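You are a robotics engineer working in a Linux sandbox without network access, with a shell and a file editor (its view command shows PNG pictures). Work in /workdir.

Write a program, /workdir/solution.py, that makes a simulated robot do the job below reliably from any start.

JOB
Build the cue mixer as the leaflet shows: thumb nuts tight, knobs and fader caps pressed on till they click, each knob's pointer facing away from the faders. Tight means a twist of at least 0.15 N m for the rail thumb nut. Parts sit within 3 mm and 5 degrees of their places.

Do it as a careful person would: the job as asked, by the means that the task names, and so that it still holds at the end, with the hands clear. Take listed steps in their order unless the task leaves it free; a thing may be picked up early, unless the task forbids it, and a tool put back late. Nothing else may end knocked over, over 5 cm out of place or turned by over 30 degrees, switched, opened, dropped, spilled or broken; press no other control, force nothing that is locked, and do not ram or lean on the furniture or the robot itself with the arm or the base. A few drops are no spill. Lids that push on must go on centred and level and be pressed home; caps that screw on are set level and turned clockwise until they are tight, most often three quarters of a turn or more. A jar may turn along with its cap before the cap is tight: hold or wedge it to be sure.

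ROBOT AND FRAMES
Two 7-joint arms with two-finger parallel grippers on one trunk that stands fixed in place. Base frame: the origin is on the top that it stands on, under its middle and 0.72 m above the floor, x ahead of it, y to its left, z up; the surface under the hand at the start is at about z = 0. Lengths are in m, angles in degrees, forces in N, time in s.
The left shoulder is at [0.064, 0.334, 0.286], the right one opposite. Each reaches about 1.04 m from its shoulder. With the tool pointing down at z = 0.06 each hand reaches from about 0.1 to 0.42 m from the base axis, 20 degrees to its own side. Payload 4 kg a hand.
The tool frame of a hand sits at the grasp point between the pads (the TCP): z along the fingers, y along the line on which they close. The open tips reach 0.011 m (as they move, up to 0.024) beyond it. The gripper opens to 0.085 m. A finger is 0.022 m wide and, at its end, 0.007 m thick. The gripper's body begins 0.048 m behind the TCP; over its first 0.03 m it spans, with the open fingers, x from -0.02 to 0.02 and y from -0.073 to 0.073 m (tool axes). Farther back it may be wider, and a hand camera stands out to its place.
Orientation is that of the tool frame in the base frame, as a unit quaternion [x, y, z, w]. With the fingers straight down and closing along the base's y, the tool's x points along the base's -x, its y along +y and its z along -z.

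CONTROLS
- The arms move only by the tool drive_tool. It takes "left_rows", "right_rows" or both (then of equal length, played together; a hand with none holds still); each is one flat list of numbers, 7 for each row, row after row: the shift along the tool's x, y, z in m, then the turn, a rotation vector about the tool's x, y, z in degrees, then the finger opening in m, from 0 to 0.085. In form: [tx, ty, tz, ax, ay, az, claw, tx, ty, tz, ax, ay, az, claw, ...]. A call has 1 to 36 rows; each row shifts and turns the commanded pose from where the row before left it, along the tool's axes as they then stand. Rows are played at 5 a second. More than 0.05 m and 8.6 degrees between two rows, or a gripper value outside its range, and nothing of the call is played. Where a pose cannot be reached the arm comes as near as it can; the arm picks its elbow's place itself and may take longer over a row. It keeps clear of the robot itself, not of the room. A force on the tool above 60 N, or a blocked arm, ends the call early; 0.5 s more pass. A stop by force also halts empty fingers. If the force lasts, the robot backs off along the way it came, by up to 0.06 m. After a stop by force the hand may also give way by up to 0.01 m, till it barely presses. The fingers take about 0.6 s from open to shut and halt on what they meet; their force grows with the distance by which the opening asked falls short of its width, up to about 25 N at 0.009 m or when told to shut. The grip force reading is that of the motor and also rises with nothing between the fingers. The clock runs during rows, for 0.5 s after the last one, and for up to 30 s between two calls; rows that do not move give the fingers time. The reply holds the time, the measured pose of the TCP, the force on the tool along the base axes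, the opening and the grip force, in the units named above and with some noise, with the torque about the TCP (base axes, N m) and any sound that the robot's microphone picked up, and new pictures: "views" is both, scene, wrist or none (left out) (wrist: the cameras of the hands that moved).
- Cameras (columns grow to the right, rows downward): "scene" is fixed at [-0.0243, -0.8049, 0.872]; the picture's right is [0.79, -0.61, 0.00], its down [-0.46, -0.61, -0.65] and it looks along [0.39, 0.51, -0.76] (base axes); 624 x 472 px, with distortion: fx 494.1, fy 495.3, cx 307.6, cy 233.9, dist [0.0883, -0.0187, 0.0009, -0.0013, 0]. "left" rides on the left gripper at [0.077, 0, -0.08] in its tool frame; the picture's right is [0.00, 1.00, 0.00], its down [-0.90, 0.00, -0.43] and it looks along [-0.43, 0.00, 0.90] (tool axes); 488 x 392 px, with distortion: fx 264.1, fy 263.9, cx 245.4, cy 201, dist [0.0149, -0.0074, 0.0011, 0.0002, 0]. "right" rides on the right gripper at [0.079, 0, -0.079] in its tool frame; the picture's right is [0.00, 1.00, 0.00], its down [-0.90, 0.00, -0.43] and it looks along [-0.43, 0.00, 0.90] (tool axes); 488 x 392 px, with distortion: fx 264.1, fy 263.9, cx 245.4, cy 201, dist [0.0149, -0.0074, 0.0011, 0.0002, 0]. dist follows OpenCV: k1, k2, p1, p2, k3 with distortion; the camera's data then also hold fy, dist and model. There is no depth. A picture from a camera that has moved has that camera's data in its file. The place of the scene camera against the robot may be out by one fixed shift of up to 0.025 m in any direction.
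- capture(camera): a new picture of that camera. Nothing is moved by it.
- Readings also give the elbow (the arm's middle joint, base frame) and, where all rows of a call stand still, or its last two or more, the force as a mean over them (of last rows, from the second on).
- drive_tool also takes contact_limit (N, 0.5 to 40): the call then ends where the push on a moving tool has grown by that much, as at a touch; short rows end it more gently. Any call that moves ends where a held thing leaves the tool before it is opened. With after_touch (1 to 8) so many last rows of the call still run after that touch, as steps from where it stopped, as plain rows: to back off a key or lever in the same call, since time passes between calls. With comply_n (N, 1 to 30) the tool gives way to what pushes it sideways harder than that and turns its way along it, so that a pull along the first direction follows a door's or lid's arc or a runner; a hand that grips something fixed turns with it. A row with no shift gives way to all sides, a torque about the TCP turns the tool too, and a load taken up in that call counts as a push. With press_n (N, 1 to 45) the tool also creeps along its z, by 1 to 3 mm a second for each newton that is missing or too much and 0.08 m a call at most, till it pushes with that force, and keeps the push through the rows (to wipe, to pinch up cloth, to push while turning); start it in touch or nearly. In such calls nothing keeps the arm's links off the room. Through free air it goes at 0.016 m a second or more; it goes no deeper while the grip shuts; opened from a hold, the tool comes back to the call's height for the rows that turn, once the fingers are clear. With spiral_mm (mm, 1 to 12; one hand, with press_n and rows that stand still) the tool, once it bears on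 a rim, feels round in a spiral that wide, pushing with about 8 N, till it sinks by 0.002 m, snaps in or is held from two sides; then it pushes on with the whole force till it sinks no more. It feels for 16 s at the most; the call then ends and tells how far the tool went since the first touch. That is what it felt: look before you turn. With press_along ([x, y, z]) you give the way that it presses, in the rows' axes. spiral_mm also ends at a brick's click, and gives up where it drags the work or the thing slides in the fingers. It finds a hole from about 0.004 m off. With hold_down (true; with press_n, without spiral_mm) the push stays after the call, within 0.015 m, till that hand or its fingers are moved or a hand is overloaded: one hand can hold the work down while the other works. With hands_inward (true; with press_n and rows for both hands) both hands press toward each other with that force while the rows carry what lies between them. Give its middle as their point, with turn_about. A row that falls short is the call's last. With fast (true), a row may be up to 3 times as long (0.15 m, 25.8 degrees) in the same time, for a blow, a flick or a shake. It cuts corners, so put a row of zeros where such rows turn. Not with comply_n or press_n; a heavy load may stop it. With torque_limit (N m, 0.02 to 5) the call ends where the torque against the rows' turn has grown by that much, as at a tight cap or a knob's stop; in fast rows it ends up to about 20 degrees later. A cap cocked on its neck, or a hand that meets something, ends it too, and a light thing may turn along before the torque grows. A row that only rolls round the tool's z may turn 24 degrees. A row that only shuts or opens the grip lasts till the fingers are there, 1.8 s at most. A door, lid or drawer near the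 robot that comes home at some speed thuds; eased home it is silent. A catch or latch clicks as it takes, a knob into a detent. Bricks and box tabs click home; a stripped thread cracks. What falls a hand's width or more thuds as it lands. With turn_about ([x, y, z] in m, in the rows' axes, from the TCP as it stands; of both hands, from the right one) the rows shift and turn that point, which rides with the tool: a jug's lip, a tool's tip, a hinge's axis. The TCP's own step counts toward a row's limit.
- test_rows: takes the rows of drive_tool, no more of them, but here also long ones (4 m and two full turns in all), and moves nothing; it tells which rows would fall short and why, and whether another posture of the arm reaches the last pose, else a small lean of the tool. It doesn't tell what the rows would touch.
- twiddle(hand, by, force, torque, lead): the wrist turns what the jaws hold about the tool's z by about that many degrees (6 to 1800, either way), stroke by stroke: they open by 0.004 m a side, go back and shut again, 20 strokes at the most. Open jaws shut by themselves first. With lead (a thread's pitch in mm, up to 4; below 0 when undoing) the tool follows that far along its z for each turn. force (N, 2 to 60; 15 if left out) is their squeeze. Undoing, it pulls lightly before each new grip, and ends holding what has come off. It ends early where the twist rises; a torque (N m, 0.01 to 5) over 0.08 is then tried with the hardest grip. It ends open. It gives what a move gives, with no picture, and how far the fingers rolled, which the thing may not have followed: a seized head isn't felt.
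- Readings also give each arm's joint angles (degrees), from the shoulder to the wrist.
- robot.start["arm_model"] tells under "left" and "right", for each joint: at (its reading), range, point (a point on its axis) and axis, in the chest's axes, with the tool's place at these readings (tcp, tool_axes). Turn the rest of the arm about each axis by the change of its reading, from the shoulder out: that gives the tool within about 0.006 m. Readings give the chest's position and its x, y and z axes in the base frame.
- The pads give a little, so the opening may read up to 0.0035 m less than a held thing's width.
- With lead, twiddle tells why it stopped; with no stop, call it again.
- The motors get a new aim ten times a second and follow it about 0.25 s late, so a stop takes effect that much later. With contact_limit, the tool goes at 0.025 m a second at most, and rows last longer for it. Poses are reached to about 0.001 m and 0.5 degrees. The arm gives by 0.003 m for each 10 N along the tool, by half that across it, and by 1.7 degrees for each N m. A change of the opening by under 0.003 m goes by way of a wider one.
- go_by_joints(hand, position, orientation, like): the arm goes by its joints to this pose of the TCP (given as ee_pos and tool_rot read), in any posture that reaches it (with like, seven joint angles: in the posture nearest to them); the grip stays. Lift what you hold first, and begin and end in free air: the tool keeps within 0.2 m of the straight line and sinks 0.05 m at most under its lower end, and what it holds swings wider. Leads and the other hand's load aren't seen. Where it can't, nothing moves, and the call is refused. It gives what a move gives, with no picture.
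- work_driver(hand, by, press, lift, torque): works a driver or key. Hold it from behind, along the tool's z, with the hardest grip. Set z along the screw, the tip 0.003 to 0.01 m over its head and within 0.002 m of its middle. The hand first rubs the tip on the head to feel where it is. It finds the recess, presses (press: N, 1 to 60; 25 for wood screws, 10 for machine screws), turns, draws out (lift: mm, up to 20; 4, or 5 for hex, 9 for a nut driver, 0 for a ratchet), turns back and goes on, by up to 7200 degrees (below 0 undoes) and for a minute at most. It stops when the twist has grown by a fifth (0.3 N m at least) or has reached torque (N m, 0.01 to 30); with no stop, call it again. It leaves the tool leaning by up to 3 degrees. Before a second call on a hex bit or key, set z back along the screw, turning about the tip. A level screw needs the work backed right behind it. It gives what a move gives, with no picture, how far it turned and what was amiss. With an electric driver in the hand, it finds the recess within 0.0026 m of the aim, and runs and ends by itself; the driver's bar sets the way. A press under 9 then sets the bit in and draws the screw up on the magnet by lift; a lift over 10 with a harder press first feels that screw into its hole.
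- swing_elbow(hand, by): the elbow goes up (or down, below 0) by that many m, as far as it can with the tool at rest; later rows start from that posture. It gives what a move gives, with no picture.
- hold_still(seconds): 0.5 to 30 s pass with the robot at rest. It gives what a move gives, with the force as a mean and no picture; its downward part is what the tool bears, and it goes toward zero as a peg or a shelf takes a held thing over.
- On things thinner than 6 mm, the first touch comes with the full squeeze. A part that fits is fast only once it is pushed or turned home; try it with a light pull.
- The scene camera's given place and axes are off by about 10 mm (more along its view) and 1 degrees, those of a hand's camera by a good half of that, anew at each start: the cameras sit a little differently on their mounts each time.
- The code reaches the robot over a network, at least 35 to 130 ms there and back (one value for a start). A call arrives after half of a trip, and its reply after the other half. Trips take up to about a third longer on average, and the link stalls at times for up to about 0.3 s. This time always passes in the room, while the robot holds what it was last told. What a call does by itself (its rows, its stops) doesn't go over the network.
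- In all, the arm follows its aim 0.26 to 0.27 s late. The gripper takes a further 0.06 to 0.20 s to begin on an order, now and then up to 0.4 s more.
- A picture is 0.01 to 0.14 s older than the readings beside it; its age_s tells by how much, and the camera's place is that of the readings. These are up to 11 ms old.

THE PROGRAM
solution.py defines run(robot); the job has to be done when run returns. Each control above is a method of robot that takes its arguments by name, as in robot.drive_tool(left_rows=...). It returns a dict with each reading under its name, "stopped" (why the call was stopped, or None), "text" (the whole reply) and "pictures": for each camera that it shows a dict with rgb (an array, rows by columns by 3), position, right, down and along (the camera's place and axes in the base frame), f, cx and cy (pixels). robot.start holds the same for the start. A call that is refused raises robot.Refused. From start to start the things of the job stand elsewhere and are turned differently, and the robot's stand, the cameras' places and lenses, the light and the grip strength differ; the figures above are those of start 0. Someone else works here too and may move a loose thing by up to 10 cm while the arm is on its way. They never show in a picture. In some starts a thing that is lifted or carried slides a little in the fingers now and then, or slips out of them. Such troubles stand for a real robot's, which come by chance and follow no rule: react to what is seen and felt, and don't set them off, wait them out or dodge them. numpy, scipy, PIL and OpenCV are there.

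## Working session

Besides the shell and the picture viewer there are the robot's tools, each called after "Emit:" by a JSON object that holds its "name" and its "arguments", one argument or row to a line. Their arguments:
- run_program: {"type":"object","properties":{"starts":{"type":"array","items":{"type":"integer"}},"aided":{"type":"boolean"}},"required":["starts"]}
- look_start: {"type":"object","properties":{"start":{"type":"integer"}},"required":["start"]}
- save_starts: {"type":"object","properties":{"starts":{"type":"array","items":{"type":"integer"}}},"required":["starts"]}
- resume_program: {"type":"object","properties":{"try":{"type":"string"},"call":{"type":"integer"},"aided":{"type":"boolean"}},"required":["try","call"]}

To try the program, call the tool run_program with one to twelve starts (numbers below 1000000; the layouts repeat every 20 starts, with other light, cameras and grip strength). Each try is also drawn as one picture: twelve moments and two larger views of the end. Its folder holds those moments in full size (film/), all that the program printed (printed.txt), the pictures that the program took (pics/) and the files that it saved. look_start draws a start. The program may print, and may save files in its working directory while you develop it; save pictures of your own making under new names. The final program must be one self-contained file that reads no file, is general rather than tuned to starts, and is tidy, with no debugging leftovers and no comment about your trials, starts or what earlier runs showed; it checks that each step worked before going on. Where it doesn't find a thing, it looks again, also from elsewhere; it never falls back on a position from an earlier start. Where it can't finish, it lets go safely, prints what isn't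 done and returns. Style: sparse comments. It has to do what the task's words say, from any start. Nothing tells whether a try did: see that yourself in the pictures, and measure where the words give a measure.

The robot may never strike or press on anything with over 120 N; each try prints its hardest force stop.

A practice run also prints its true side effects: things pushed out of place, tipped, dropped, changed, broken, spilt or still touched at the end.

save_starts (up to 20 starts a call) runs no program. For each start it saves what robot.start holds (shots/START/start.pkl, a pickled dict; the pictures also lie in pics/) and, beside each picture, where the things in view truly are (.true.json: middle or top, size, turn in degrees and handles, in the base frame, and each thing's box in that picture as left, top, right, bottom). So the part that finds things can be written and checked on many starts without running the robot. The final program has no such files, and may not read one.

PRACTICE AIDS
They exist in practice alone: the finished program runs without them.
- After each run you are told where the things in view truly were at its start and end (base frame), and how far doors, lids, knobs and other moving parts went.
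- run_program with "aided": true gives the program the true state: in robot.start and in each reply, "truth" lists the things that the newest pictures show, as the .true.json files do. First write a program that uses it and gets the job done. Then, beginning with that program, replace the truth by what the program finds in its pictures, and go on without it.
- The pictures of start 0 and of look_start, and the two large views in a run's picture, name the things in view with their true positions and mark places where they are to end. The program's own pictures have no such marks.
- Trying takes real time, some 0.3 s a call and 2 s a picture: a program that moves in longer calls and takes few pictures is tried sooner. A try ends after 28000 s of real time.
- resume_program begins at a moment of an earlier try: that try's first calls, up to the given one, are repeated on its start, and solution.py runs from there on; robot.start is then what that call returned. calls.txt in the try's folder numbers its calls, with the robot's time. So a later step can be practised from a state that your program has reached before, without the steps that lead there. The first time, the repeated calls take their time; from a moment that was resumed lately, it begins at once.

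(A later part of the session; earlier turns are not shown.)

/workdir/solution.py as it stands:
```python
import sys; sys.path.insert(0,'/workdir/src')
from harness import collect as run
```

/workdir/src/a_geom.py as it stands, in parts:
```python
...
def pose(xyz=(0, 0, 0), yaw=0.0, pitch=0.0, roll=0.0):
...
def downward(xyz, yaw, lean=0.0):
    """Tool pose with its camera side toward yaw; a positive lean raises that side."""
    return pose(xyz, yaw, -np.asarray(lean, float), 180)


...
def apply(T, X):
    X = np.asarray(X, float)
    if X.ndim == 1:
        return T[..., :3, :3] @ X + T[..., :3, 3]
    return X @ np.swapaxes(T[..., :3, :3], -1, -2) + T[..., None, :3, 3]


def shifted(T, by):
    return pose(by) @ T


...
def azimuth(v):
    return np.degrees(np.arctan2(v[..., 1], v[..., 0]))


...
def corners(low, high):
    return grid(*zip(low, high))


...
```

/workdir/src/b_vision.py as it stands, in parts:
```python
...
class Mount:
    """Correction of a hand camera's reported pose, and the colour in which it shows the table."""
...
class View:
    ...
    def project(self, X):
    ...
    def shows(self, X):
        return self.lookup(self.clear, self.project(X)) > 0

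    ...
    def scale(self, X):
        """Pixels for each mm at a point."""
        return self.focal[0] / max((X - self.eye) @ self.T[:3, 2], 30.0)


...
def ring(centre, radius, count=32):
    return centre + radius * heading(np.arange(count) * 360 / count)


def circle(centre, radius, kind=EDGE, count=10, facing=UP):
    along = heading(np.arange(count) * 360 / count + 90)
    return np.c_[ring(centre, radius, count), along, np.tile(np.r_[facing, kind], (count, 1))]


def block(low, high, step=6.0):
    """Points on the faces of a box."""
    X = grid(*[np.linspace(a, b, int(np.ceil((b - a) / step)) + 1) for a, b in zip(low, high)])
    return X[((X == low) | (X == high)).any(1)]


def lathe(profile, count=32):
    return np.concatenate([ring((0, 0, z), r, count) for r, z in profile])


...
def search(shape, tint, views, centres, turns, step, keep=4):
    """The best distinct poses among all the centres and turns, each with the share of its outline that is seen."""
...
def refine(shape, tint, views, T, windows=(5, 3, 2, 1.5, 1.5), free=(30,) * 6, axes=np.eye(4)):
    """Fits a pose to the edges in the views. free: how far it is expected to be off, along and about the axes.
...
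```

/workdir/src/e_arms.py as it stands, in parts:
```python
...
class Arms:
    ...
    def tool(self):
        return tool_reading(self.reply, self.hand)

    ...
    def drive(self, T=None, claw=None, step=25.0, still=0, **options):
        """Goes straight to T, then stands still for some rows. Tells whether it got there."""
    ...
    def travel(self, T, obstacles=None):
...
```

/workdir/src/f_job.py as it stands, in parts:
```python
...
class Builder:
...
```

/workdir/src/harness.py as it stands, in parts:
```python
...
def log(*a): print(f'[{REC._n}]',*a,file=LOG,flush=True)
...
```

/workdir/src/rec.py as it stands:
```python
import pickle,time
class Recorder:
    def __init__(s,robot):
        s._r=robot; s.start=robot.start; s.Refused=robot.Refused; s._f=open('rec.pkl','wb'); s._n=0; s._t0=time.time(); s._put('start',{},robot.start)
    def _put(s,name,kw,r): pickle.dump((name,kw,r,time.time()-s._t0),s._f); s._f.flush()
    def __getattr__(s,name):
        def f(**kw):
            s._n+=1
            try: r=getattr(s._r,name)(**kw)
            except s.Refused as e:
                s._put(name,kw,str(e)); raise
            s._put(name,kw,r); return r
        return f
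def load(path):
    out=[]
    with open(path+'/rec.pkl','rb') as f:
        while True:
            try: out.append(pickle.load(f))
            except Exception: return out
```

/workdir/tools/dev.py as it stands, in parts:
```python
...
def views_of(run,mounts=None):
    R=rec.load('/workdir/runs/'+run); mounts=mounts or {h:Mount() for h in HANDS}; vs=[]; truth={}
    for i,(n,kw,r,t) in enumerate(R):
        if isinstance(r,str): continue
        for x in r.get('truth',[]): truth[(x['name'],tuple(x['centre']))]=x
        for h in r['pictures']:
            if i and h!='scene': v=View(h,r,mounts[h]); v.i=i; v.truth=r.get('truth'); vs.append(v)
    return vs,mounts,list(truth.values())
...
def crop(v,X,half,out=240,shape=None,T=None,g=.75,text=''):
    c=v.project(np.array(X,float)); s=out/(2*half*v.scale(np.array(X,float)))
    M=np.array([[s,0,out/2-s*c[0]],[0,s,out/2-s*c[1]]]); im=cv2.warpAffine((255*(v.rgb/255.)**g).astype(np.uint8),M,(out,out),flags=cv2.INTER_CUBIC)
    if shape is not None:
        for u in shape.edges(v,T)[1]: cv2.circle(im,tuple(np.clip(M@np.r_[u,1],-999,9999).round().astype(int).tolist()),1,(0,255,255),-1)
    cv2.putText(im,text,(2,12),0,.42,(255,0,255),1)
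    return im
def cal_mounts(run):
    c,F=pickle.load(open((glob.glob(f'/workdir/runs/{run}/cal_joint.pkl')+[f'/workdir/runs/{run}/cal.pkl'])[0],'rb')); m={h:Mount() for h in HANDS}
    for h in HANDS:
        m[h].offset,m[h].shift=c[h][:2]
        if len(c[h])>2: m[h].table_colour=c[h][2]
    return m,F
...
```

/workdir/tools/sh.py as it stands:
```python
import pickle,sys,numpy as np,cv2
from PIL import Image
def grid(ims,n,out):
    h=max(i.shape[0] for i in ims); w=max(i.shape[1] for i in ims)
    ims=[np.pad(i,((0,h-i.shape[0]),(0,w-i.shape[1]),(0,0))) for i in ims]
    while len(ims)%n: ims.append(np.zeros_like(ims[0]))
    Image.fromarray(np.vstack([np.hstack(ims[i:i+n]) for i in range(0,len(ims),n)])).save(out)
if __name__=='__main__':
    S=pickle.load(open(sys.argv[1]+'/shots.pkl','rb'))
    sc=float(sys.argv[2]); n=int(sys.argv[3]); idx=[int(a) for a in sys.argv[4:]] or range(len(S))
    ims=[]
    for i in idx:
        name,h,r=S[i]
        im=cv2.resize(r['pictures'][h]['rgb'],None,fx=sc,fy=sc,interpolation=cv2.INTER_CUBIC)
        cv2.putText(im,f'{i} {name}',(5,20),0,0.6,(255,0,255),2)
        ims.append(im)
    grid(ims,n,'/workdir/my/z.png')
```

View /workdir/my/z.png

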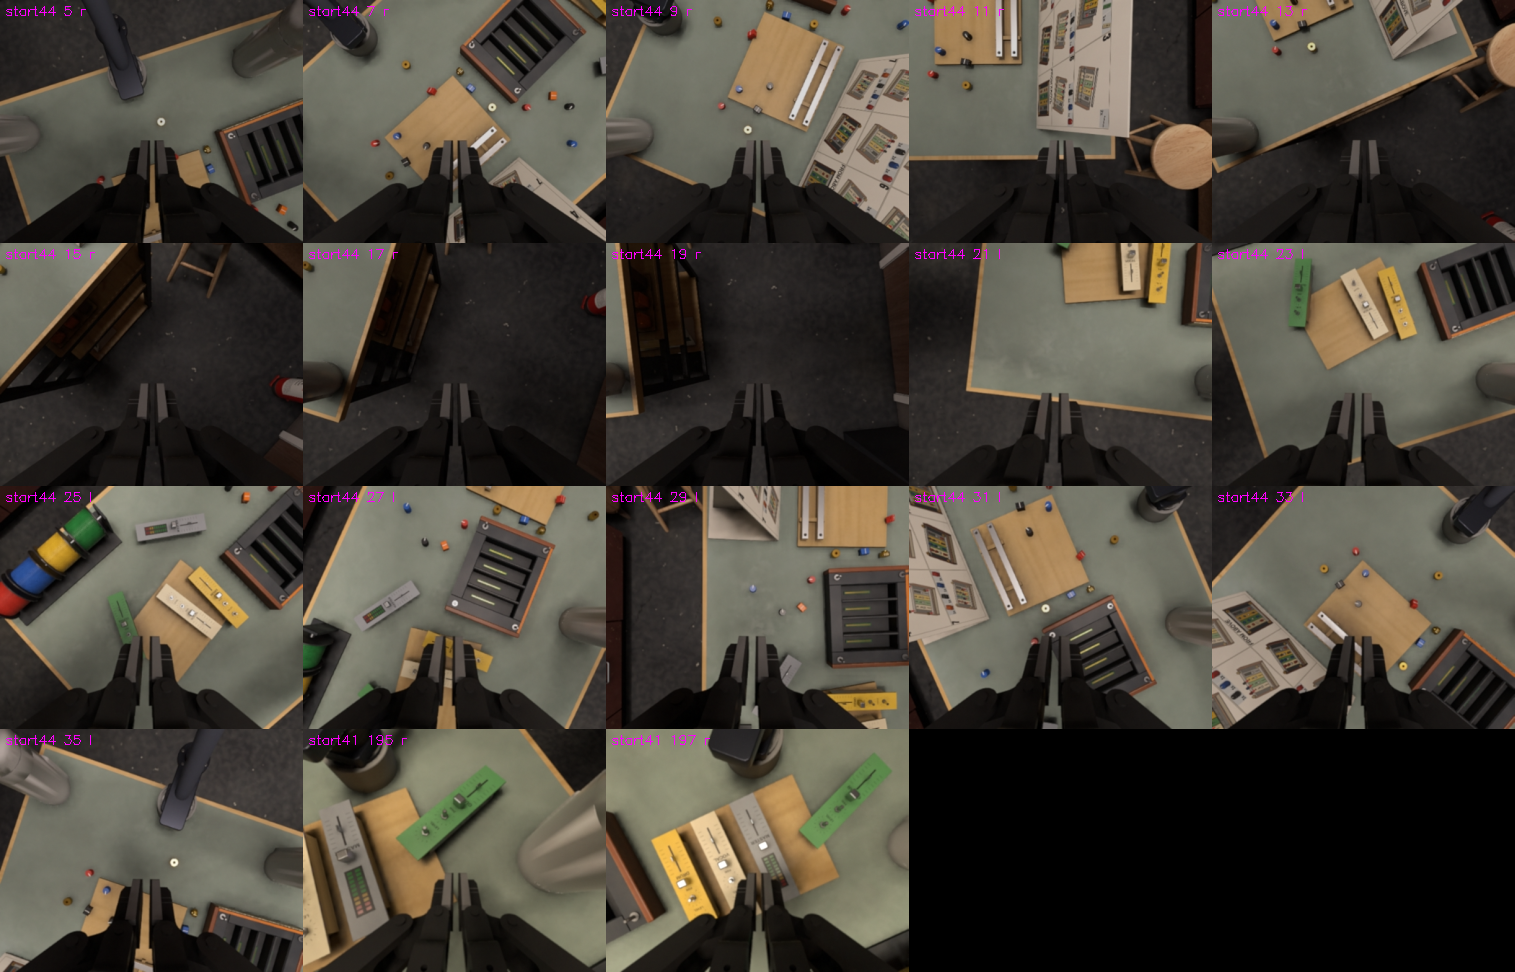

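```bash
cd /workdir; cat > /tmp/a3.py <<'E'
import sys; sys.path.insert(0,'/workdir/tools')
from dev import *
for s,rng in ((41,range(185,203)),(42,range(187,198)),(43,range(50,58))):
    R=rec.load(f'runs/017_start{s}')
    for i in rng:
        n,kw,r,t=R[i]
        if n=='go_by_joints':
            T=pose(np.array(kw['position'])*1000); T[:3,:3]=Rotation.from_quat(kw['orientation']).as_matrix()
            print(s,i,kw['hand'],'tcp',T[:3,3].round(),'wrist',apply(T,-309*UP).round(),'cam',apply(T,[78,0,-80]).round(),np.round(kw['like']),'REFUSED' if isinstance(r,str) else r['time_s'])
m={h:Mount() for h in HANDS}; vs,m,tr=views_of('017_start44',m)
for view in vs[:16]:
        along = view.T[:3, 2]
        below = view.eye - along * (view.eye[2] - 38) / along[2]
        centres = grid(np.arange(-330, 331, 8), np.arange(-330, 331, 8), [-38]) + below
        centres = centres[view.shows(centres + 38 * UP)]
        score, T = search(FRAME_TRIM, TINTS["wood"], [view], centres, pose(yaw=np.arange(0, 360, 4)), 8, 1)[0]
        T, quality = refine(FRAME_TRIM, TINTS["wood"], [view], T, free=(30, 30, 10, 1, 1, 10))
        T2, q2 = refine(BARE_FRAME, TINTS["wood"], [view], T, (9,6,4,3,2,1.5),free=(30, 30, 15, 1, 1, 10))
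        print(view.i,round(score,2),T[:3,3],azimuth(T[:3,0]).round(),round(quality,2),round(q2,2),view.shows(apply(T, FRAME_TRIM.marks[:, :3])).mean().round(2))
E
python3 /tmp/a3.py; python3 - <<'E'
import sys; sys.path.insert(0,'/workdir/tools')
from sh import grid
import cv2,glob
ims=[cv2.imread(f)[...,::-1] for f in [glob.glob(f'/workdir/shots/{s}/pics/*scene.png')[0] for s in (3,4,5,7,9,12)]]
grid([cv2.resize(i,(520,393)) for i in ims],3,'/workdir/my/z.png')
E
```

```text
41 185 right tcp [281.  39. 125.] wrist [485.  75. 355.] cam [277.  38. 237.] [ 44.  53.  -0.  74. -22.  90. 154.] 437.6
41 187 right tcp [149. -60. 210.] wrist [176. -60. 518.] cam [ 79. -60. 297.] [ 67.   6.  -0. 121.  -6.  56. 117.] 441.2
41 189 right tcp [151. -59. 291.] wrist [178. -58. 599.] cam [ 81. -59. 377.] [ 67.   0.  -0. 110.  -5.  72. 115.] 443.7
41 190 right tcp [ 60. 162. 205.] wrist [-144.  197.  435.] cam [ 64. 161. 317.] [ 111.   44.   -0.   75.   35.   86. -132.] REFUSED
41 191 right tcp [251. 244. 290.] wrist [271. 226. 598.] cam [196. 289. 376.] [69. 42. -0. 48. -5. 88. 71.] 447.2
41 193 right tcp [181. 139. 235.] wrist [292. 174. 521.] cam [137. 163. 335.] [ 65.  38.  -0.  71. -16.  87. 108.] 451.3
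41 194 right tcp [161. 221. 123.] wrist [356. 292. 353.] cam [157. 219. 235.] [ 65.  67.  -0.  40. -29. 103. 137.] 453.4
41 196 right tcp [199.  85. 189.] wrist [321. 130. 469.] cam [164.  73. 295.] [ 60.  37.  -0.  82. -16.  81. 145.] 456.9
41 198 right tcp [ 64.  48. 372.] wrist [123. 104. 670.] cam [ 23.  13. 470.] [ 82.  17.  -0.  76. -10.  99. 139.] 459.6
41 199 right tcp [-136.  238.  288.] wrist [-123.  261.  596.] cam [-172.  177.  374.] [107.  47.  -0.  40.  -4.  97. 132.] REFUSED
41 200 right tcp [  0. 187. 273.] wrist [-130.  207.  553.] cam [-72. 256. 323.] [109.  38.  -0.  63.  22.  91.  12.] REFUSED
41 201 right tcp [ -6. 119. 379.] wrist [-104.  159.  669.] cam [-69. 194. 432.] [109.  29.  -0.  59.  16. 106.  16.] 466.7
41 202 right tcp [-176.  174.  263.] wrist [-355.   71.  492.] cam [-172.  176.  374.] [ 136.   42.   -0.   68.   40.   86. -115.] REFUSED
42 187 right tcp [344. 105. 117.] wrist [ 344. -102.  346.] cam [344. 109. 228.] [ 39.  34.  -0. 122.  81. -32. -37.] 457.2
42 189 right tcp [346. 104. 198.] wrist [ 345. -103.  427.] cam [346. 108. 309.] [ 38.  23.  -0. 118. -75.  33. 115.] 467.5
42 190 right tcp [125. 163. 257.] wrist [-78. 199. 486.] cam [130. 162. 368.] [ 105.   38.   -0.   76.   38.   87. -124.] 480.2
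42 191 right tcp [125. 163. 177.] wrist [-78. 199. 406.] cam [130. 162. 288.] [ 105.   44.   -0.   82.   38.   78. -131.] REFUSED
42 192 right tcp [106.  14. 398.] wrist [-96.  50. 628.] cam [111.  14. 509.] [ 112.   14.   -0.   88.   35.  101. -122.] REFUSED
42 193 right tcp [ 79. 146. 256.] wrist [-125.  182.  486.] cam [ 83. 145. 368.] [ 110.   38.   -0.   77.   35.   90. -128.] REFUSED
42 194 right tcp [106.  14. 398.] wrist [-96.  50. 628.] cam [111.  14. 509.] [ 112.   14.   -0.   88.   35.  101. -122.] REFUSED
42 195 right tcp [210. 124. 249.] wrist [128. 181. 541.] cam [245. 193. 330.] [ 82.  31.  -0.  78.  17.  80. -44.] 485.4
42 196 right tcp [419. 252. 202.] wrist [423. 225. 510.] cam [406. 321. 288.] [57. 56. -0. 36. -3. 84. 43.] 490.5
43 51 left tcp [111. 106. 249.] wrist [134. 234. 529.] cam [104.  69. 354.] [ 52. -22.  -0. 140. -25.  47.  62.] 124.0
43 53 left tcp [112. 107. 279.] wrist [134. 234. 559.] cam [105.  70. 384.] [ 52. -24.  -0. 135. -22.  55.  59.] 126.0
43 54 left tcp [  61. -144.  245.] wrist [-143. -180.  474.] cam [  65. -143.  356.] [ 112.   39.    0.   77.   35.   90. -130.] REFUSED
43 55 left tcp [193. -53. 195.] wrist [207. -30. 503.] cam [ 158. -114.  282.] [ 68.  18.   0. 107.  -5.  52.  55.] 128.8
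43 57 left tcp [396. -85. 215.] wrist [599. -49. 444.] cam [391. -86. 326.] [ 35.  57.   0.  46. -30. 107. 134.] 134.3
5 0.5 [330.32 333.09   0.  ] -88.0 0.0 0.3 0.51
7 0.61 [307.47 340.5   14.87] -87.0 0.52 0.48 0.67
9 0.35 [  59.7 -260.9    0. ] -88.0 0.0 0.09 0.7
11 0.39 [ 429.69 -257.81    5.11] 90.0 0.35 0.22 0.95
13 0.43 [ 619.36 -271.31   22.38] 91.0 0.35 0.32 0.58
15 0.36 [ 402.59 -505.18   -0.94] 180.0 0.35 0.36 1.0
17 0.41 [  69.38 -503.59  -24.84] 180.0 0.4 0.31 0.68
19 0.41 [ 241.95 -503.83    5.19] 179.0 0.21 0.39 1.0
21 0.4 [ 58.73 876.37   0.69] -91.0 0.15 0.17 0.79
23 0.43 [ 78.84 332.67   0.  ] 0.0 0.0 0.24 0.51
25 0.38 [530.38 906.46   2.35] 176.0 0.15 0.15 0.68
27 0.73 [299.66 312.78  10.91] -88.0 0.45 0.48 0.92
29 0.62 [286.64 326.62   0.  ] -88.0 0.0 0.24 0.61
31 0.4 [396.22 -10.22 -17.58] 89.0 0.45 0.28 1.0
33 0.37 [ 453.91 -274.99   -1.8 ] 84.0 0.07 0.24 1.0
35 0.38 [ 94.03 305.32  -1.61] 180.0 0.5 0.26 0.47
```

View /workdir/my/z.png

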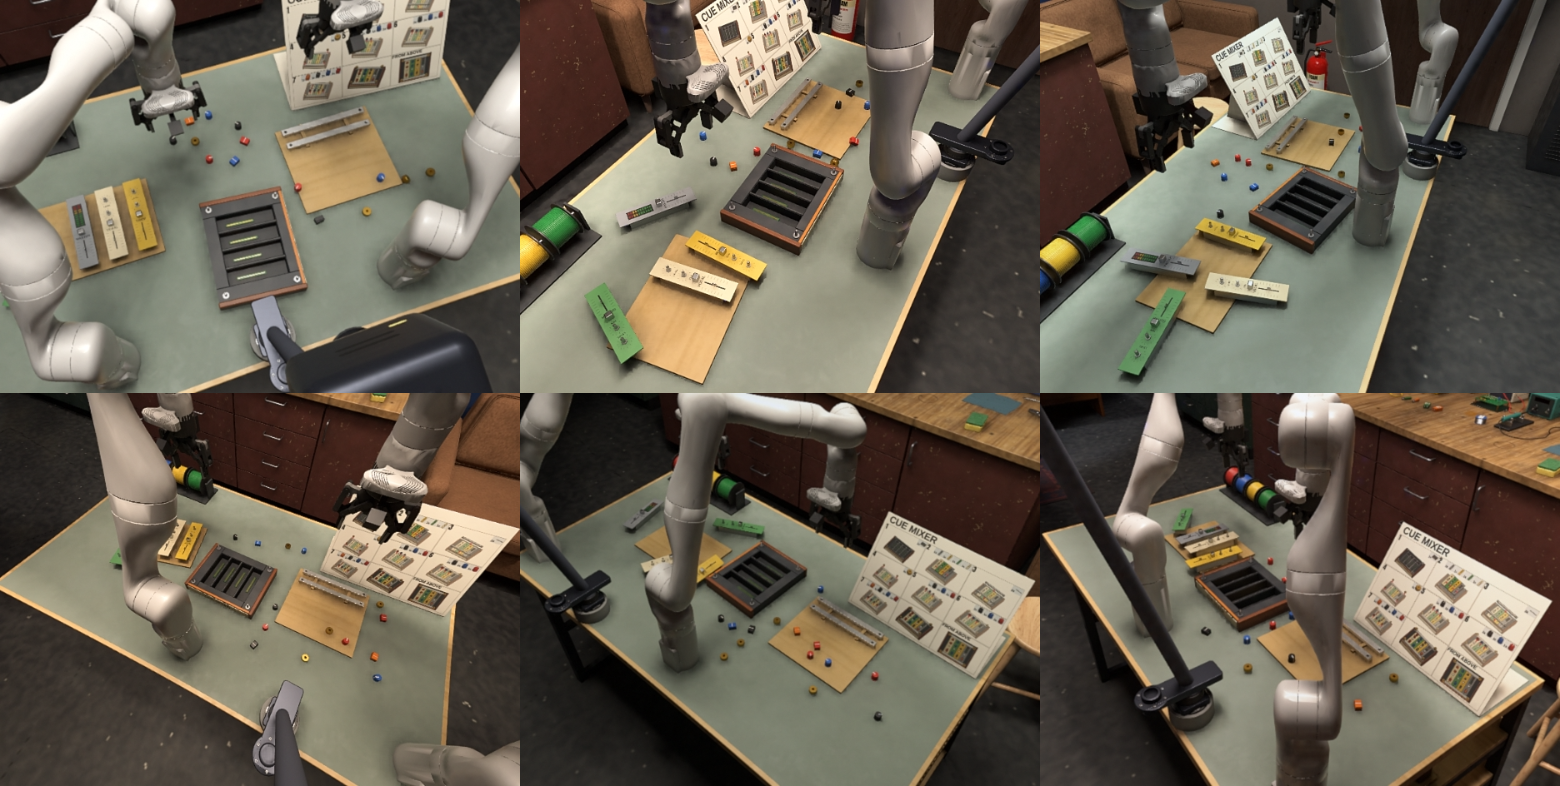

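```bash
cd /workdir; cat > /tmp/a4.py <<'E'
import sys; sys.path.insert(0,'/workdir/tools')
from dev import *
ims=[]
P=np.concatenate([lathe([(50,0),(50,45)]),block((-125,-28,85),(62,28,100),12),lathe([(18,z) for z in range(100,700,40)],10)+[-25,0,0],lathe([(48,0),(48,100),(48,200),(48,286)])+[60,330,0],lathe([(48,0),(48,100),(48,200),(48,286)])+[60,-330,0]])
for run,ids in (('017_start44',(5,7,35)),('017_start41',(195,)),('017_start43',(56,5))):
    m,F=cal_mounts(run); vs,m,tr=views_of(run,m)
    for v in vs:
        if v.i in ids:
            im=(255*(v.rgb/255.)**.6).astype(np.uint8)
            for u in v.project(P[(P-v.eye)@v.T[:3,2]>20]): cv2.circle(im,tuple(np.clip(u,-99,999).round().astype(int).tolist()),0,(0,255,255),-1)
            ims.append(im)
mont(ims,3,'/workdir/my/z.png')
E
python3 /tmp/a4.py
```

```text
(no output)
```

View /workdir/my/z.png

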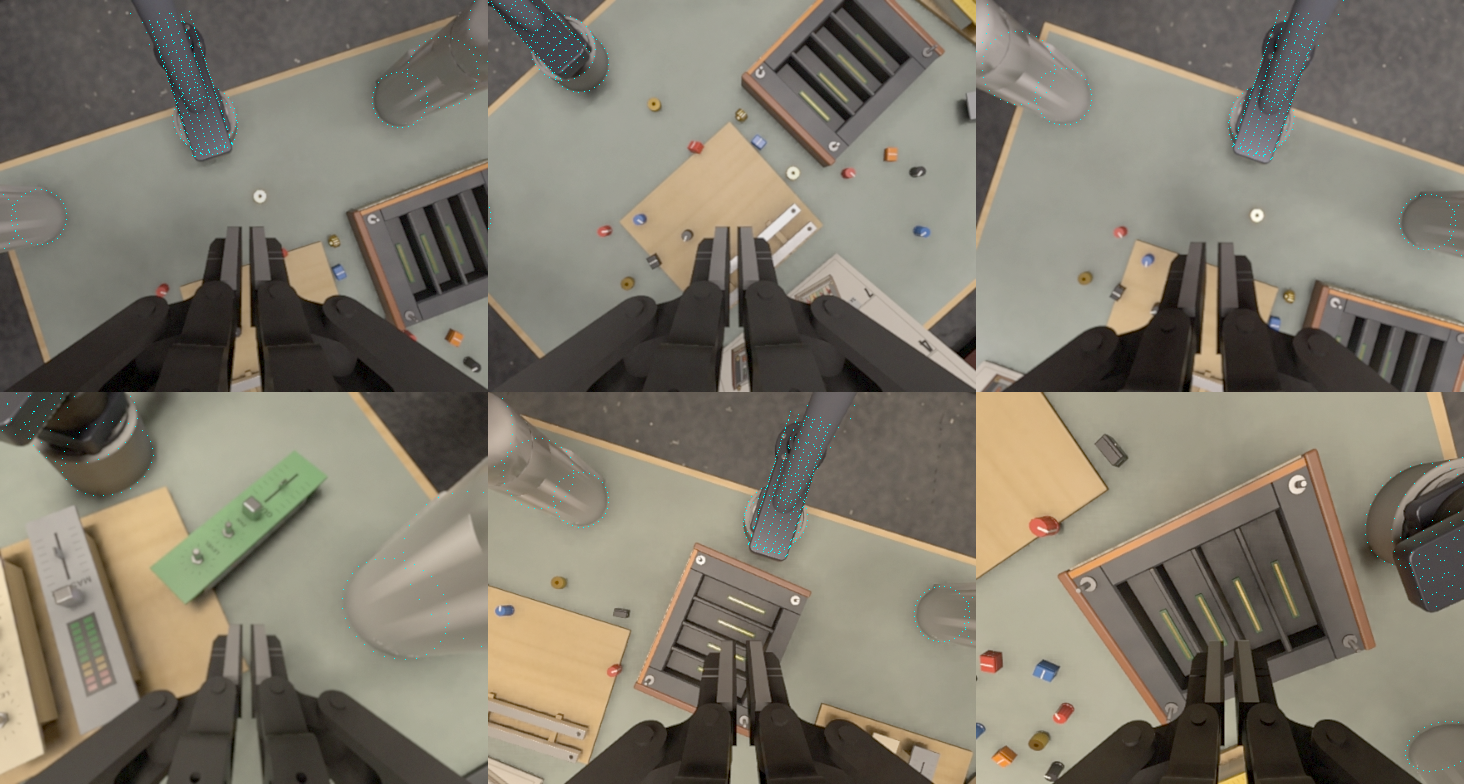

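```bash
cd /workdir; cat > /tmp/a4.py <<'E'
import sys; sys.path.insert(0,'/workdir/tools')
from dev import *
V={}
for run in ('017_start44','017_start43','017_start41'):
    m,F=cal_mounts(run); vs,m,tr=views_of(run,m)
    for v in vs: V[run[-2:],v.i]=v
def tri(obs):
    r=least_squares(lambda X:np.concatenate([V[k].project(X)-u for k,u in obs]),[50,0,100.]); print(r.x,r.fun)
tri([(('44',5),(196,161)),(('44',35),(257,154)),(('43',56),(449,219)),(('43',5),(261,159))])
tri([(('44',5),(231,153)),(('44',35),(294,163)),(('43',5),(295,168))])
tri([(('44',5),(197,104)),(('44',35),(296,103)),(('43',5),(300,109))])
tri([(('44',5),(148,0)),(('44',35),(337,0)),(('43',5),(347,0))])
E
python3 /tmp/a4.py
```

```text
[ 91.8  -17.57 151.71] [ 3.93  7.72  2.07  8.06  6.37 -8.62  3.04  9.38]
[ 75.34  23.72 115.2 ] [-0.27 -2.73 -2.06  1.03  0.7   1.27]
[  8.4    2.15 134.72] [-0.52 -2.8   0.19  0.78 -1.43  1.79]
[-33.64  -1.22 252.51] [-0.1  -3.9   3.82 -4.89 -6.07  8.53]
```

```bash
cd /workdir; cat > /tmp/a4.py <<'E'
import sys; sys.path.insert(0,'/workdir/tools')
from dev import *
ims=[]
P=np.concatenate([block((-100,-24,138),(86,24,138.01),8)[lambda_ if 0 else slice(None)],corners((86,-24,122),(86,24,130)),lathe([(15,z) for z in range(140,500,40)],16),lathe([(50,0),(50,50)])])
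P=P[(abs(P[:,2]-138)>.1)|(abs(P[:,1])>23)|(P[:,0]>85)]
for run in ('017_start44','017_start43','017_start41','017_start42'):
    m,F=cal_mounts(run); vs,m,tr=views_of(run,m)
    c=np.array([70,0,130.])
    L=sorted([v for v in vs if v.shows(ring(c,18,6)).all()],key=lambda v:norm(v.eye-c))[:4]
    for v in L:
        half=110; out=380; s=out/(2*half*v.scale(c)); im=crop(v,c,half,out,g=.45,text=f'{run[-2:]} {v.i} {v.eye.round()}')
        for u in (v.project(P)-v.project(c))*s+out/2: cv2.circle(im,tuple(np.clip(u,-99,999).round().astype(int).tolist()),1,(0,255,255),-1)
        ims.append(im)
mont(ims,4,'/workdir/my/z.png')
E
sed -i 's/\[lambda_ if 0 else slice(None)\]//' /tmp/a4.py; python3 /tmp/a4.py
```

```text
(no output)
```

View /workdir/my/z.png

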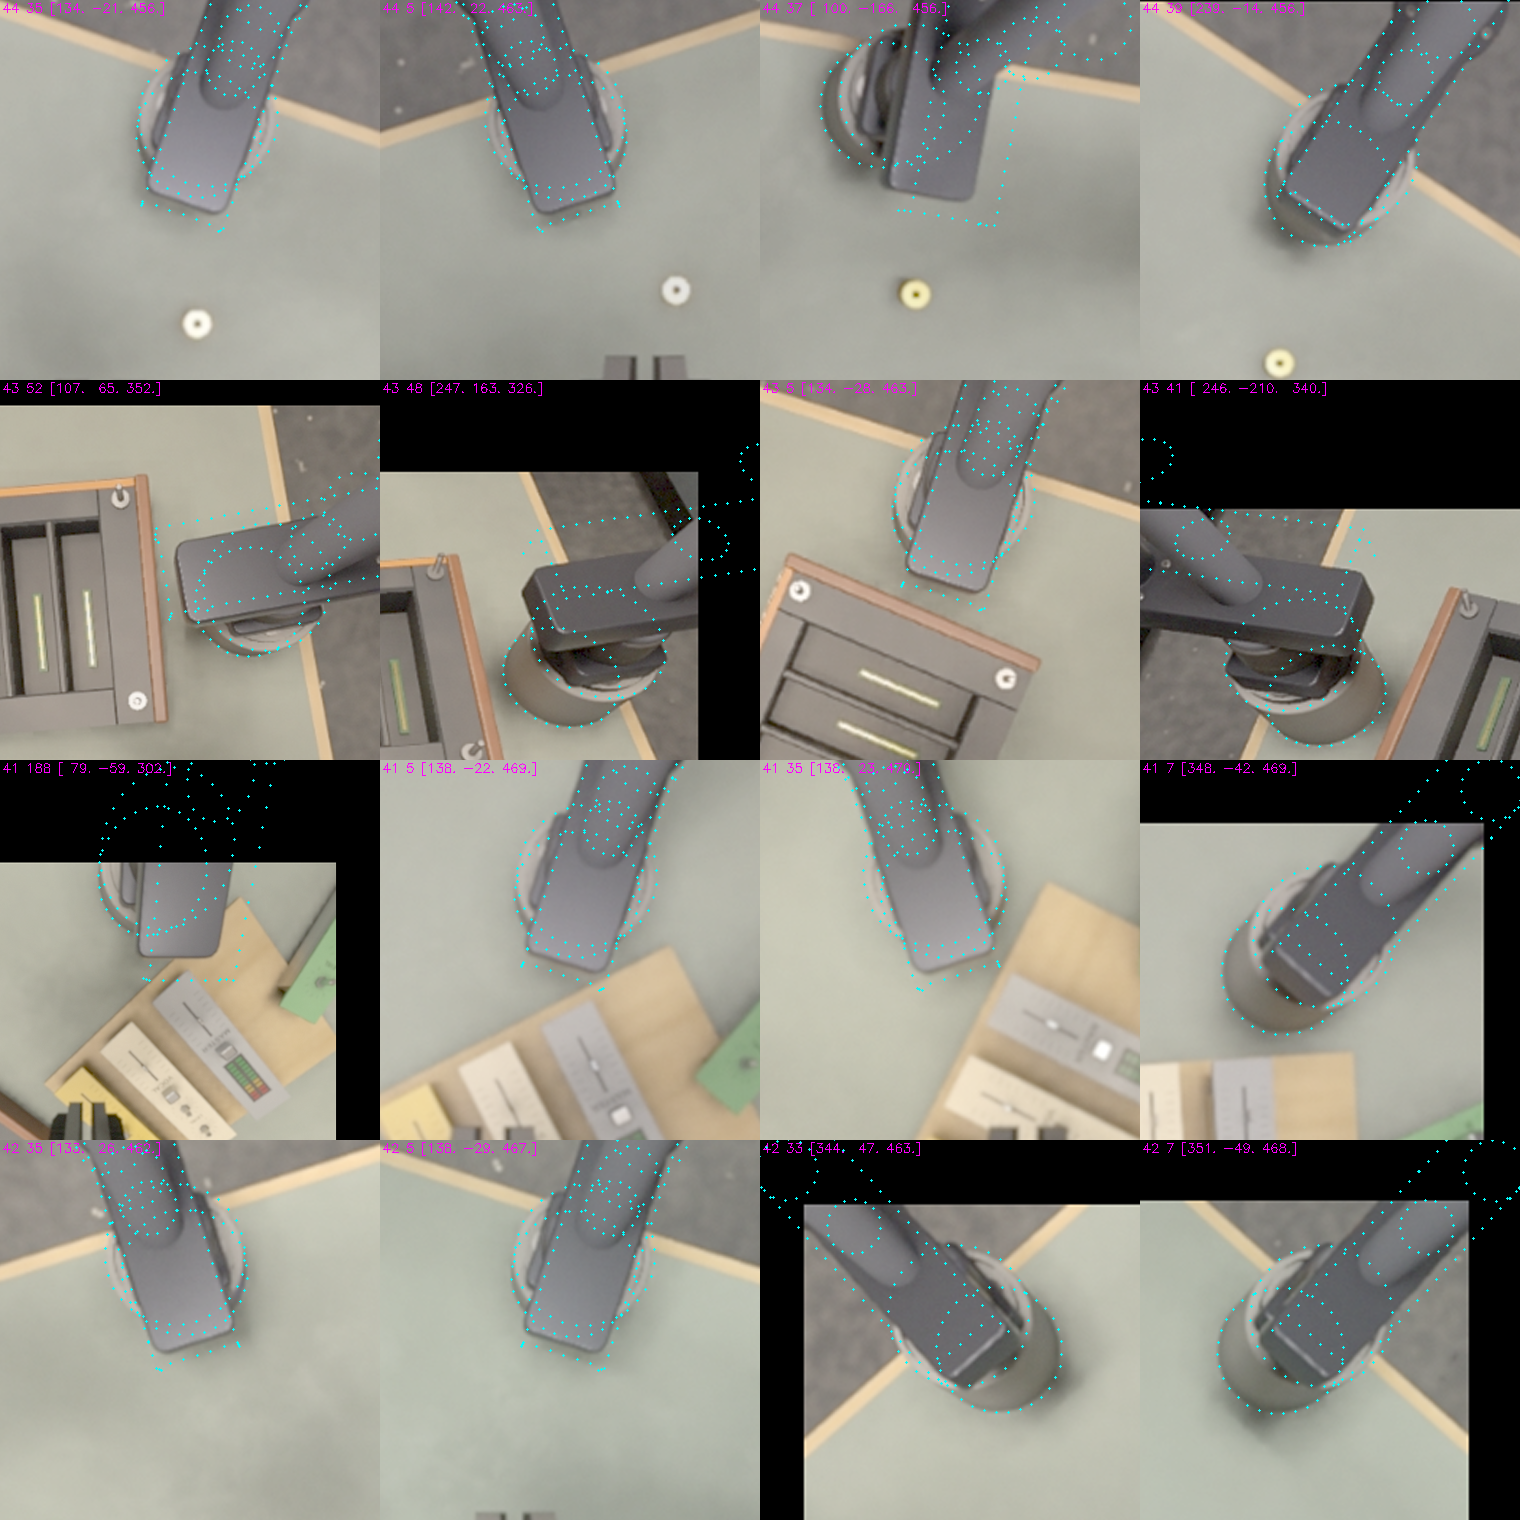

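```bash
cd /workdir; cat >> src/harness.py <<'E'
def probe(robot):
    global REC
    REC=robot=Recorder(robot); b=Builder(robot); A=b.arms
    for A.hand in HANDS: A.drive(shifted(A.tool, max(1.0, 370 - A.tool[2, 3]) * UP), claw=30)
    A.use('right'); A.travel(downward([300,0,250],45))
    def test(tag,T0,d,n=34):
        path=[A.aim['right'],T0]+[shifted(T0,np.array(d,float)*i) for i in range(1,n)]
        rows=[np.r_[D[:3,3]/1000,Rotation.from_matrix(D[:3,:3]).as_rotvec(degrees=True),.03] for D in inv(np.array(path[:-1]))@np.array(path[1:])]
        r=robot.test_rows(right_rows=np.concatenate(rows).tolist()); log(tag,r['text'][:420].replace('\n',' | '))
    for z in (28,80,160):
        for yaw in (0,90,170):
            test(f'post z{z} yaw{yaw} x=250-6i',downward([250,0,z],yaw),[-6,0,0])
    for z in (28,80):
        for yaw in (0,90,-90):
            test(f'base z{z} yaw{yaw} y=100+6i',downward([130,100,z],yaw),[0,6,0])
            test(f'post side z{z} yaw{yaw} y=190-5i x=70',downward([70,190,z],yaw),[0,-5,0])
        test(f'behind z{z} y=177 x=200-8i',downward([200,177,z],60),[-8,0,0])
        for lean in (0,15,30,45):
            test(f'own z{z} lean{lean} cam out x=330-6i',downward([330,-330,z],0,-lean),[-6,0,0])
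            test(f'own z{z} lean{lean} cam side x=330-6i',downward([330,-330,z],0,-lean)@pose(yaw=-90),[-6,0,0])
E
echo "import sys; sys.path.insert(0,'/workdir/src')
from harness import probe as run" > solution.py
```

```text
(no output)
```

Emit:
{"name": "run_program", "arguments": {
  "starts": [43],
  "aided": true
}}

```text
start 43: the program ran to its end; ended at 22 s after 43 calls; force stops 0; side effects: none; picture: runs/018_start43/film.png
truly, at the start (base frame, m): mixer frame middle [0.212, -0.022, 0.03], turned -5.0 degrees; vocal strip middle [0.37, 0.276, 0.031], turned -90.0 degrees; guitar strip middle [0.324, 0.474, 0.028], turned -123.0 degrees; drum strip middle [0.37, 0.208, 0.031], turned -90.0 degrees; master strip middle [0.37, 0.344, 0.031], turned -90.0 degrees; clamp rail middle [0.434, -0.305, 0.021], turned -90.0 degrees; clamp rail middle [0.474, -0.305, 0.021], turned -90.0 degrees; rail thumb nut middle [0.256, -0.51, 0.008], turned 52.0 degrees; rail thumb nut middle [0.257, -0.443, 0.01], turned -170.0 degrees; rail thumb nut middle [0.53, 0.028, 0.008], turned -5.0 degrees; rail thumb nut middle [0.208, -0.317, 0.008], turned 5.0 degrees; vocal knob middle [0.32, -0.179, 0.018], turned 35.0 degrees; guitar knob middle [0.279, -0.384, 0.018], turned 102.0 degrees; drum knob middle [0.552, 0.082, 0.009], turned -147.0 degrees; vocal knob middle [0.469, 0.008, 0.009], turned 170.0 degrees; guitar knob middle [0.596, -0.027, 0.009], turned -46.0 degrees
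truly, at the end (base frame, m): mixer frame middle [0.212, -0.022, 0.03], turned -5.0 degrees; vocal strip middle [0.37, 0.276, 0.031], turned -90.0 degrees; guitar strip middle [0.324, 0.474, 0.028], turned -123.0 degrees; drum strip middle [0.37, 0.208, 0.031], turned -90.0 degrees; master strip middle [0.37, 0.344, 0.031], turned -90.0 degrees; clamp rail middle [0.434, -0.305, 0.021], turned -90.0 degrees; clamp rail middle [0.474, -0.305, 0.021], turned -90.0 degrees; rail thumb nut middle [0.256, -0.51, 0.008], turned 52.0 degrees; rail thumb nut middle [0.257, -0.443, 0.01], turned -170.0 degrees; rail thumb nut middle [0.53, 0.028, 0.008], turned -5.0 degrees; rail thumb nut middle [0.208, -0.317, 0.008], turned 5.0 degrees; vocal knob middle [0.32, -0.179, 0.018], turned 35.0 degrees; guitar knob middle [0.279, -0.384, 0.018], turned 102.0 degrees; drum knob middle [0.552, 0.082, 0.009], turned -147.0 degrees; vocal knob middle [0.469, 0.008, 0.009], turned 170.0 degrees; guitar knob middle [0.596, -0.027, 0.009], turned -46.0 degrees
```

```bash
cd /workdir; cut -c1-330 runs/018_start43/log.txt
```

```text
[5] post z28 yaw0 x=250-6i right hand would fall short: row 32, 33, 34 (row 32: the arm would meet the robot's body; short by 0.008 m and 0.0 degrees; no clear posture reaches the last pose from here)
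[6] post z28 yaw90 x=250-6i right hand would fall short: row 27, 28, 29, 30, 31, 32, 33, 34 (row 27: the arm would meet the robot's body; short by 0.003 m and 0.0 degrees; no clear posture reaches the last pose from here)
[7] post z28 yaw170 x=250-6i right hand would fall short: row 26, 27, 28, 29, 30, 31, 32, 33, 34 (row 26: the arm would meet the robot's body; short by 0.008 m and 0.0 degrees; no clear posture reaches the last pose from here)
[8] post z80 yaw0 x=250-6i right hand would fall short: row 34 (row 34: the arm would meet the robot's body; short by 0.005 m and 0.0 degrees; no clear posture reaches the last pose from here; it does with the tool turned by [-11.0, 11.0, 0.0] degrees about the base axes)
[9] post z80 yaw90 x=250-6i right hand would fall short: row 31, 32, 33, 34 (row 31: the arm would meet the robot's body; short by 0.004 m and 0.0 degrees; no clear posture reaches the last pose from here)
[10] post z80 yaw170 x=250-6i right hand would fall short: row 28, 29, 30, 31, 32, 33, 34 (row 28: the arm would meet the robot's body; short by 0.007 m and 0.0 degrees; no clear posture reaches the last pose from here; it does with the tool turned by [-17.0, 25.0, 0.0] degrees about the base axes)
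[11] post z160 yaw0 x=250-6i every row is in reach
[12] post z160 yaw90 x=250-6i every row is in reach
[13] post z160 yaw170 x=250-6i right hand would fall short: row 31, 32, 33, 34 (row 31: the arm would meet the robot's body; short by 0.005 m and 0.0 degrees; no clear posture reaches the last pose from here; it does with the tool turned by [-15.0, 3.0, 0.0] degrees about the base axes)
[14] base z28 yaw0 y=100+6i right hand would fall short: row 27, 28, 29, 30, 31, 32, 33, 34 (row 27: the arm would meet the other arm; short by 0.008 m and 0.0 degrees; no clear posture reaches the last pose from here; it does with the tool turned by [0.0, 30.0, 0.0] degrees about the base axes)
[15] post side z28 yaw0 y=190-5i x=70 every row is in reach
[16] base z28 yaw90 y=100+6i right hand would fall short: row 21, 22, 23, 24, 25, 26, 27, 28, 29, 30, 31, 32, 33, 34 (row 21: the arm would meet the robot's body; short by 0.006 m and 0.0 degrees; no clear posture reaches the last pose from here)
[17] post side z28 yaw90 y=190-5i x=70 right hand would fall short: row 1, 2, 29, 30, 31, 32, 33, 34 (row 1: the arm would meet the robot's body; short by 0.016 m and 2.0 degrees; no clear posture reaches the last pose from here)
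[18] base z28 yaw-90 y=100+6i right hand would fall short: row 27, 28, 29, 30, 31, 32, 33, 34 (row 27: the arm would meet the other arm; short by 0.007 m and 0.0 degrees; no clear posture reaches the last pose from here)
[19] post side z28 yaw-90 y=190-5i x=70 right hand would fall short: row 29, 30, 31, 32, 33, 34 (row 29: the arm would meet the robot's body; short by 0.007 m and 0.0 degrees; no clear posture reaches the last pose from here)
[20] behind z28 y=177 x=200-8i every row is in reach
[21] own z28 lean0 cam out x=330-6i right hand would fall short: row 9, 10, 11, 12, 13, 14, 15, 16, 17, 18, 19, 20, 21, 22, 23, 24, 25, 26, 27, 28, 29, 30, 31, 32, 33, 34 (row 9: joint 4 at its end (1 is at the shoulder); short by 0.006 m and 0.0 degrees; no clear posture reaches the last pose from here)
[22] own z28 lean0 cam side x=330-6i right hand would fall short: row 9, 10, 11, 12, 13, 14, 15, 16, 17, 18, 19, 20, 21, 22, 23, 24, 25, 26, 27, 28, 29, 30, 31, 32, 33, 34 (row 9: joint 4 at its end (1 is at the shoulder); short by 0.006 m and 0.0 degrees; no clear posture reaches the last pose from here)
[23] own z28 lean15 cam out x=330-6i right hand would fall short: row 22, 23, 24, 25, 26, 27, 28, 29, 30, 31, 32, 33, 34 (row 22: joint 4 at its end (1 is at the shoulder); short by 0.007 m and 0.0 degrees; no clear posture reaches the last pose from here; it does with the tool turned by [-20.0, 21.0, 5.0] degrees about the base
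[24] own z28 lean15 cam side x=330-6i right hand would fall short: row 21, 22, 23, 24, 25, 26, 27, 28, 29, 30, 31, 32, 33, 34 (row 21: joint 4 at its end (1 is at the shoulder); short by 0.005 m and 0.0 degrees; no clear posture reaches the last pose from here)
[25] own z28 lean30 cam out x=330-6i right hand would fall short: row 34 (row 34: joint 4 at its end (1 is at the shoulder); short by 0.007 m and 0.0 degrees; no clear posture reaches the last pose from here; it does with the tool turned by [13.0, 0.0, -8.0] degrees about the base axes)
[26] own z28 lean30 cam side x=330-6i right hand would fall short: row 32, 33, 34 (row 32: the arm would meet the robot's body; short by 0.005 m and 0.0 degrees; no clear posture reaches the last pose from here)
[27] own z28 lean45 cam out x=330-6i every row is in reach
[28] own z28 lean45 cam side x=330-6i right hand would fall short: row 32, 33, 34 (row 32: the arm would meet the robot's body; short by 0.005 m and 0.0 degrees; no clear posture reaches the last pose from here)
[29] base z80 yaw0 y=100+6i right hand would fall short: row 28, 29, 30, 31, 32, 33, 34 (row 28: the arm would meet the other arm; short by 0.009 m and 0.0 degrees; no clear posture reaches the last pose from here)
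[30] post side z80 yaw0 y=190-5i x=70 every row is in reach
[31] base z80 yaw90 y=100+6i right hand would fall short: row 21, 22, 23, 24, 25, 26, 27, 28, 29, 30, 31, 32, 33, 34 (row 21: the arm would meet the other arm; short by 0.009 m and 0.0 degrees; no clear posture reaches the last pose from here)
[32] post side z80 yaw90 y=190-5i x=70 right hand would fall short: row 1, 2 (row 1: the arm would meet the robot's body; short by 0.017 m and 2.0 degrees; another posture of the arm reaches the last pose)
[33] base z80 yaw-90 y=100+6i right hand would fall short: row 28, 29, 30, 31, 32, 33, 34 (row 28: the arm would meet the other arm; short by 0.006 m and 0.0 degrees; no clear posture reaches the last pose from here)
[34] post side z80 yaw-90 y=190-5i x=70 every row is in reach
[35] behind z80 y=177 x=200-8i every row is in reach
[36] own z80 lean0 cam out x=330-6i right hand would fall short: row 11, 12, 13, 14, 15, 16, 17, 18, 19, 20, 21, 22, 23, 24, 25, 26, 27, 28, 29, 30, 31, 32, 33, 34 (row 11: joint 4 at its end (1 is at the shoulder); short by 0.005 m and 0.0 degrees; no clear posture reaches the last pose from here)
[37] own z80 lean0 cam side x=330-6i right hand would fall short: row 11, 12, 13, 14, 15, 16, 17, 18, 19, 20, 21, 22, 23, 24, 25, 26, 27, 28, 29, 30, 31, 32, 33, 34 (row 11: joint 4 at its end (1 is at the shoulder); short by 0.005 m and 0.0 degrees; no clear posture reaches the last pose from here)
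[38] own z80 lean15 cam out x=330-6i right hand would fall short: row 25, 26, 27, 28, 29, 30, 31, 32, 33, 34 (row 25: joint 4 at its end (1 is at the shoulder); short by 0.009 m and 0.0 degrees; no clear posture reaches the last pose from here)
[39] own z80 lean15 cam side x=330-6i right hand would fall short: row 24, 25, 26, 27, 28, 29, 30, 31, 32, 33, 34 (row 24: joint 4 at its end (1 is at the shoulder); short by 0.005 m and 0.0 degrees; no clear posture reaches the last pose from here)
[40] own z80 lean30 cam out x=330-6i right hand would fall short: row 34 (row 34: joint 4 at its end (1 is at the shoulder); short by 0.006 m and 0.0 degrees; no clear posture reaches the last pose from here)
[41] own z80 lean30 cam side x=330-6i right hand would fall short: row 32, 33, 34 (row 32: the arm would meet the robot's body; short by 0.007 m and 0.0 degrees; no clear posture reaches the last pose from here)
[42] own z80 lean45 cam out x=330-6i right hand would fall short: row 34 (row 34: the arm would meet the robot's body; short by 0.008 m and 0.0 degrees; no clear posture reaches the last pose from here)
[43] own z80 lean45 cam side x=330-6i right hand would fall short: row 32, 33, 34 (row 32: the arm would meet the robot's body; short by 0.005 m and 0.0 degrees; no clear posture reaches the last pose from here)
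```

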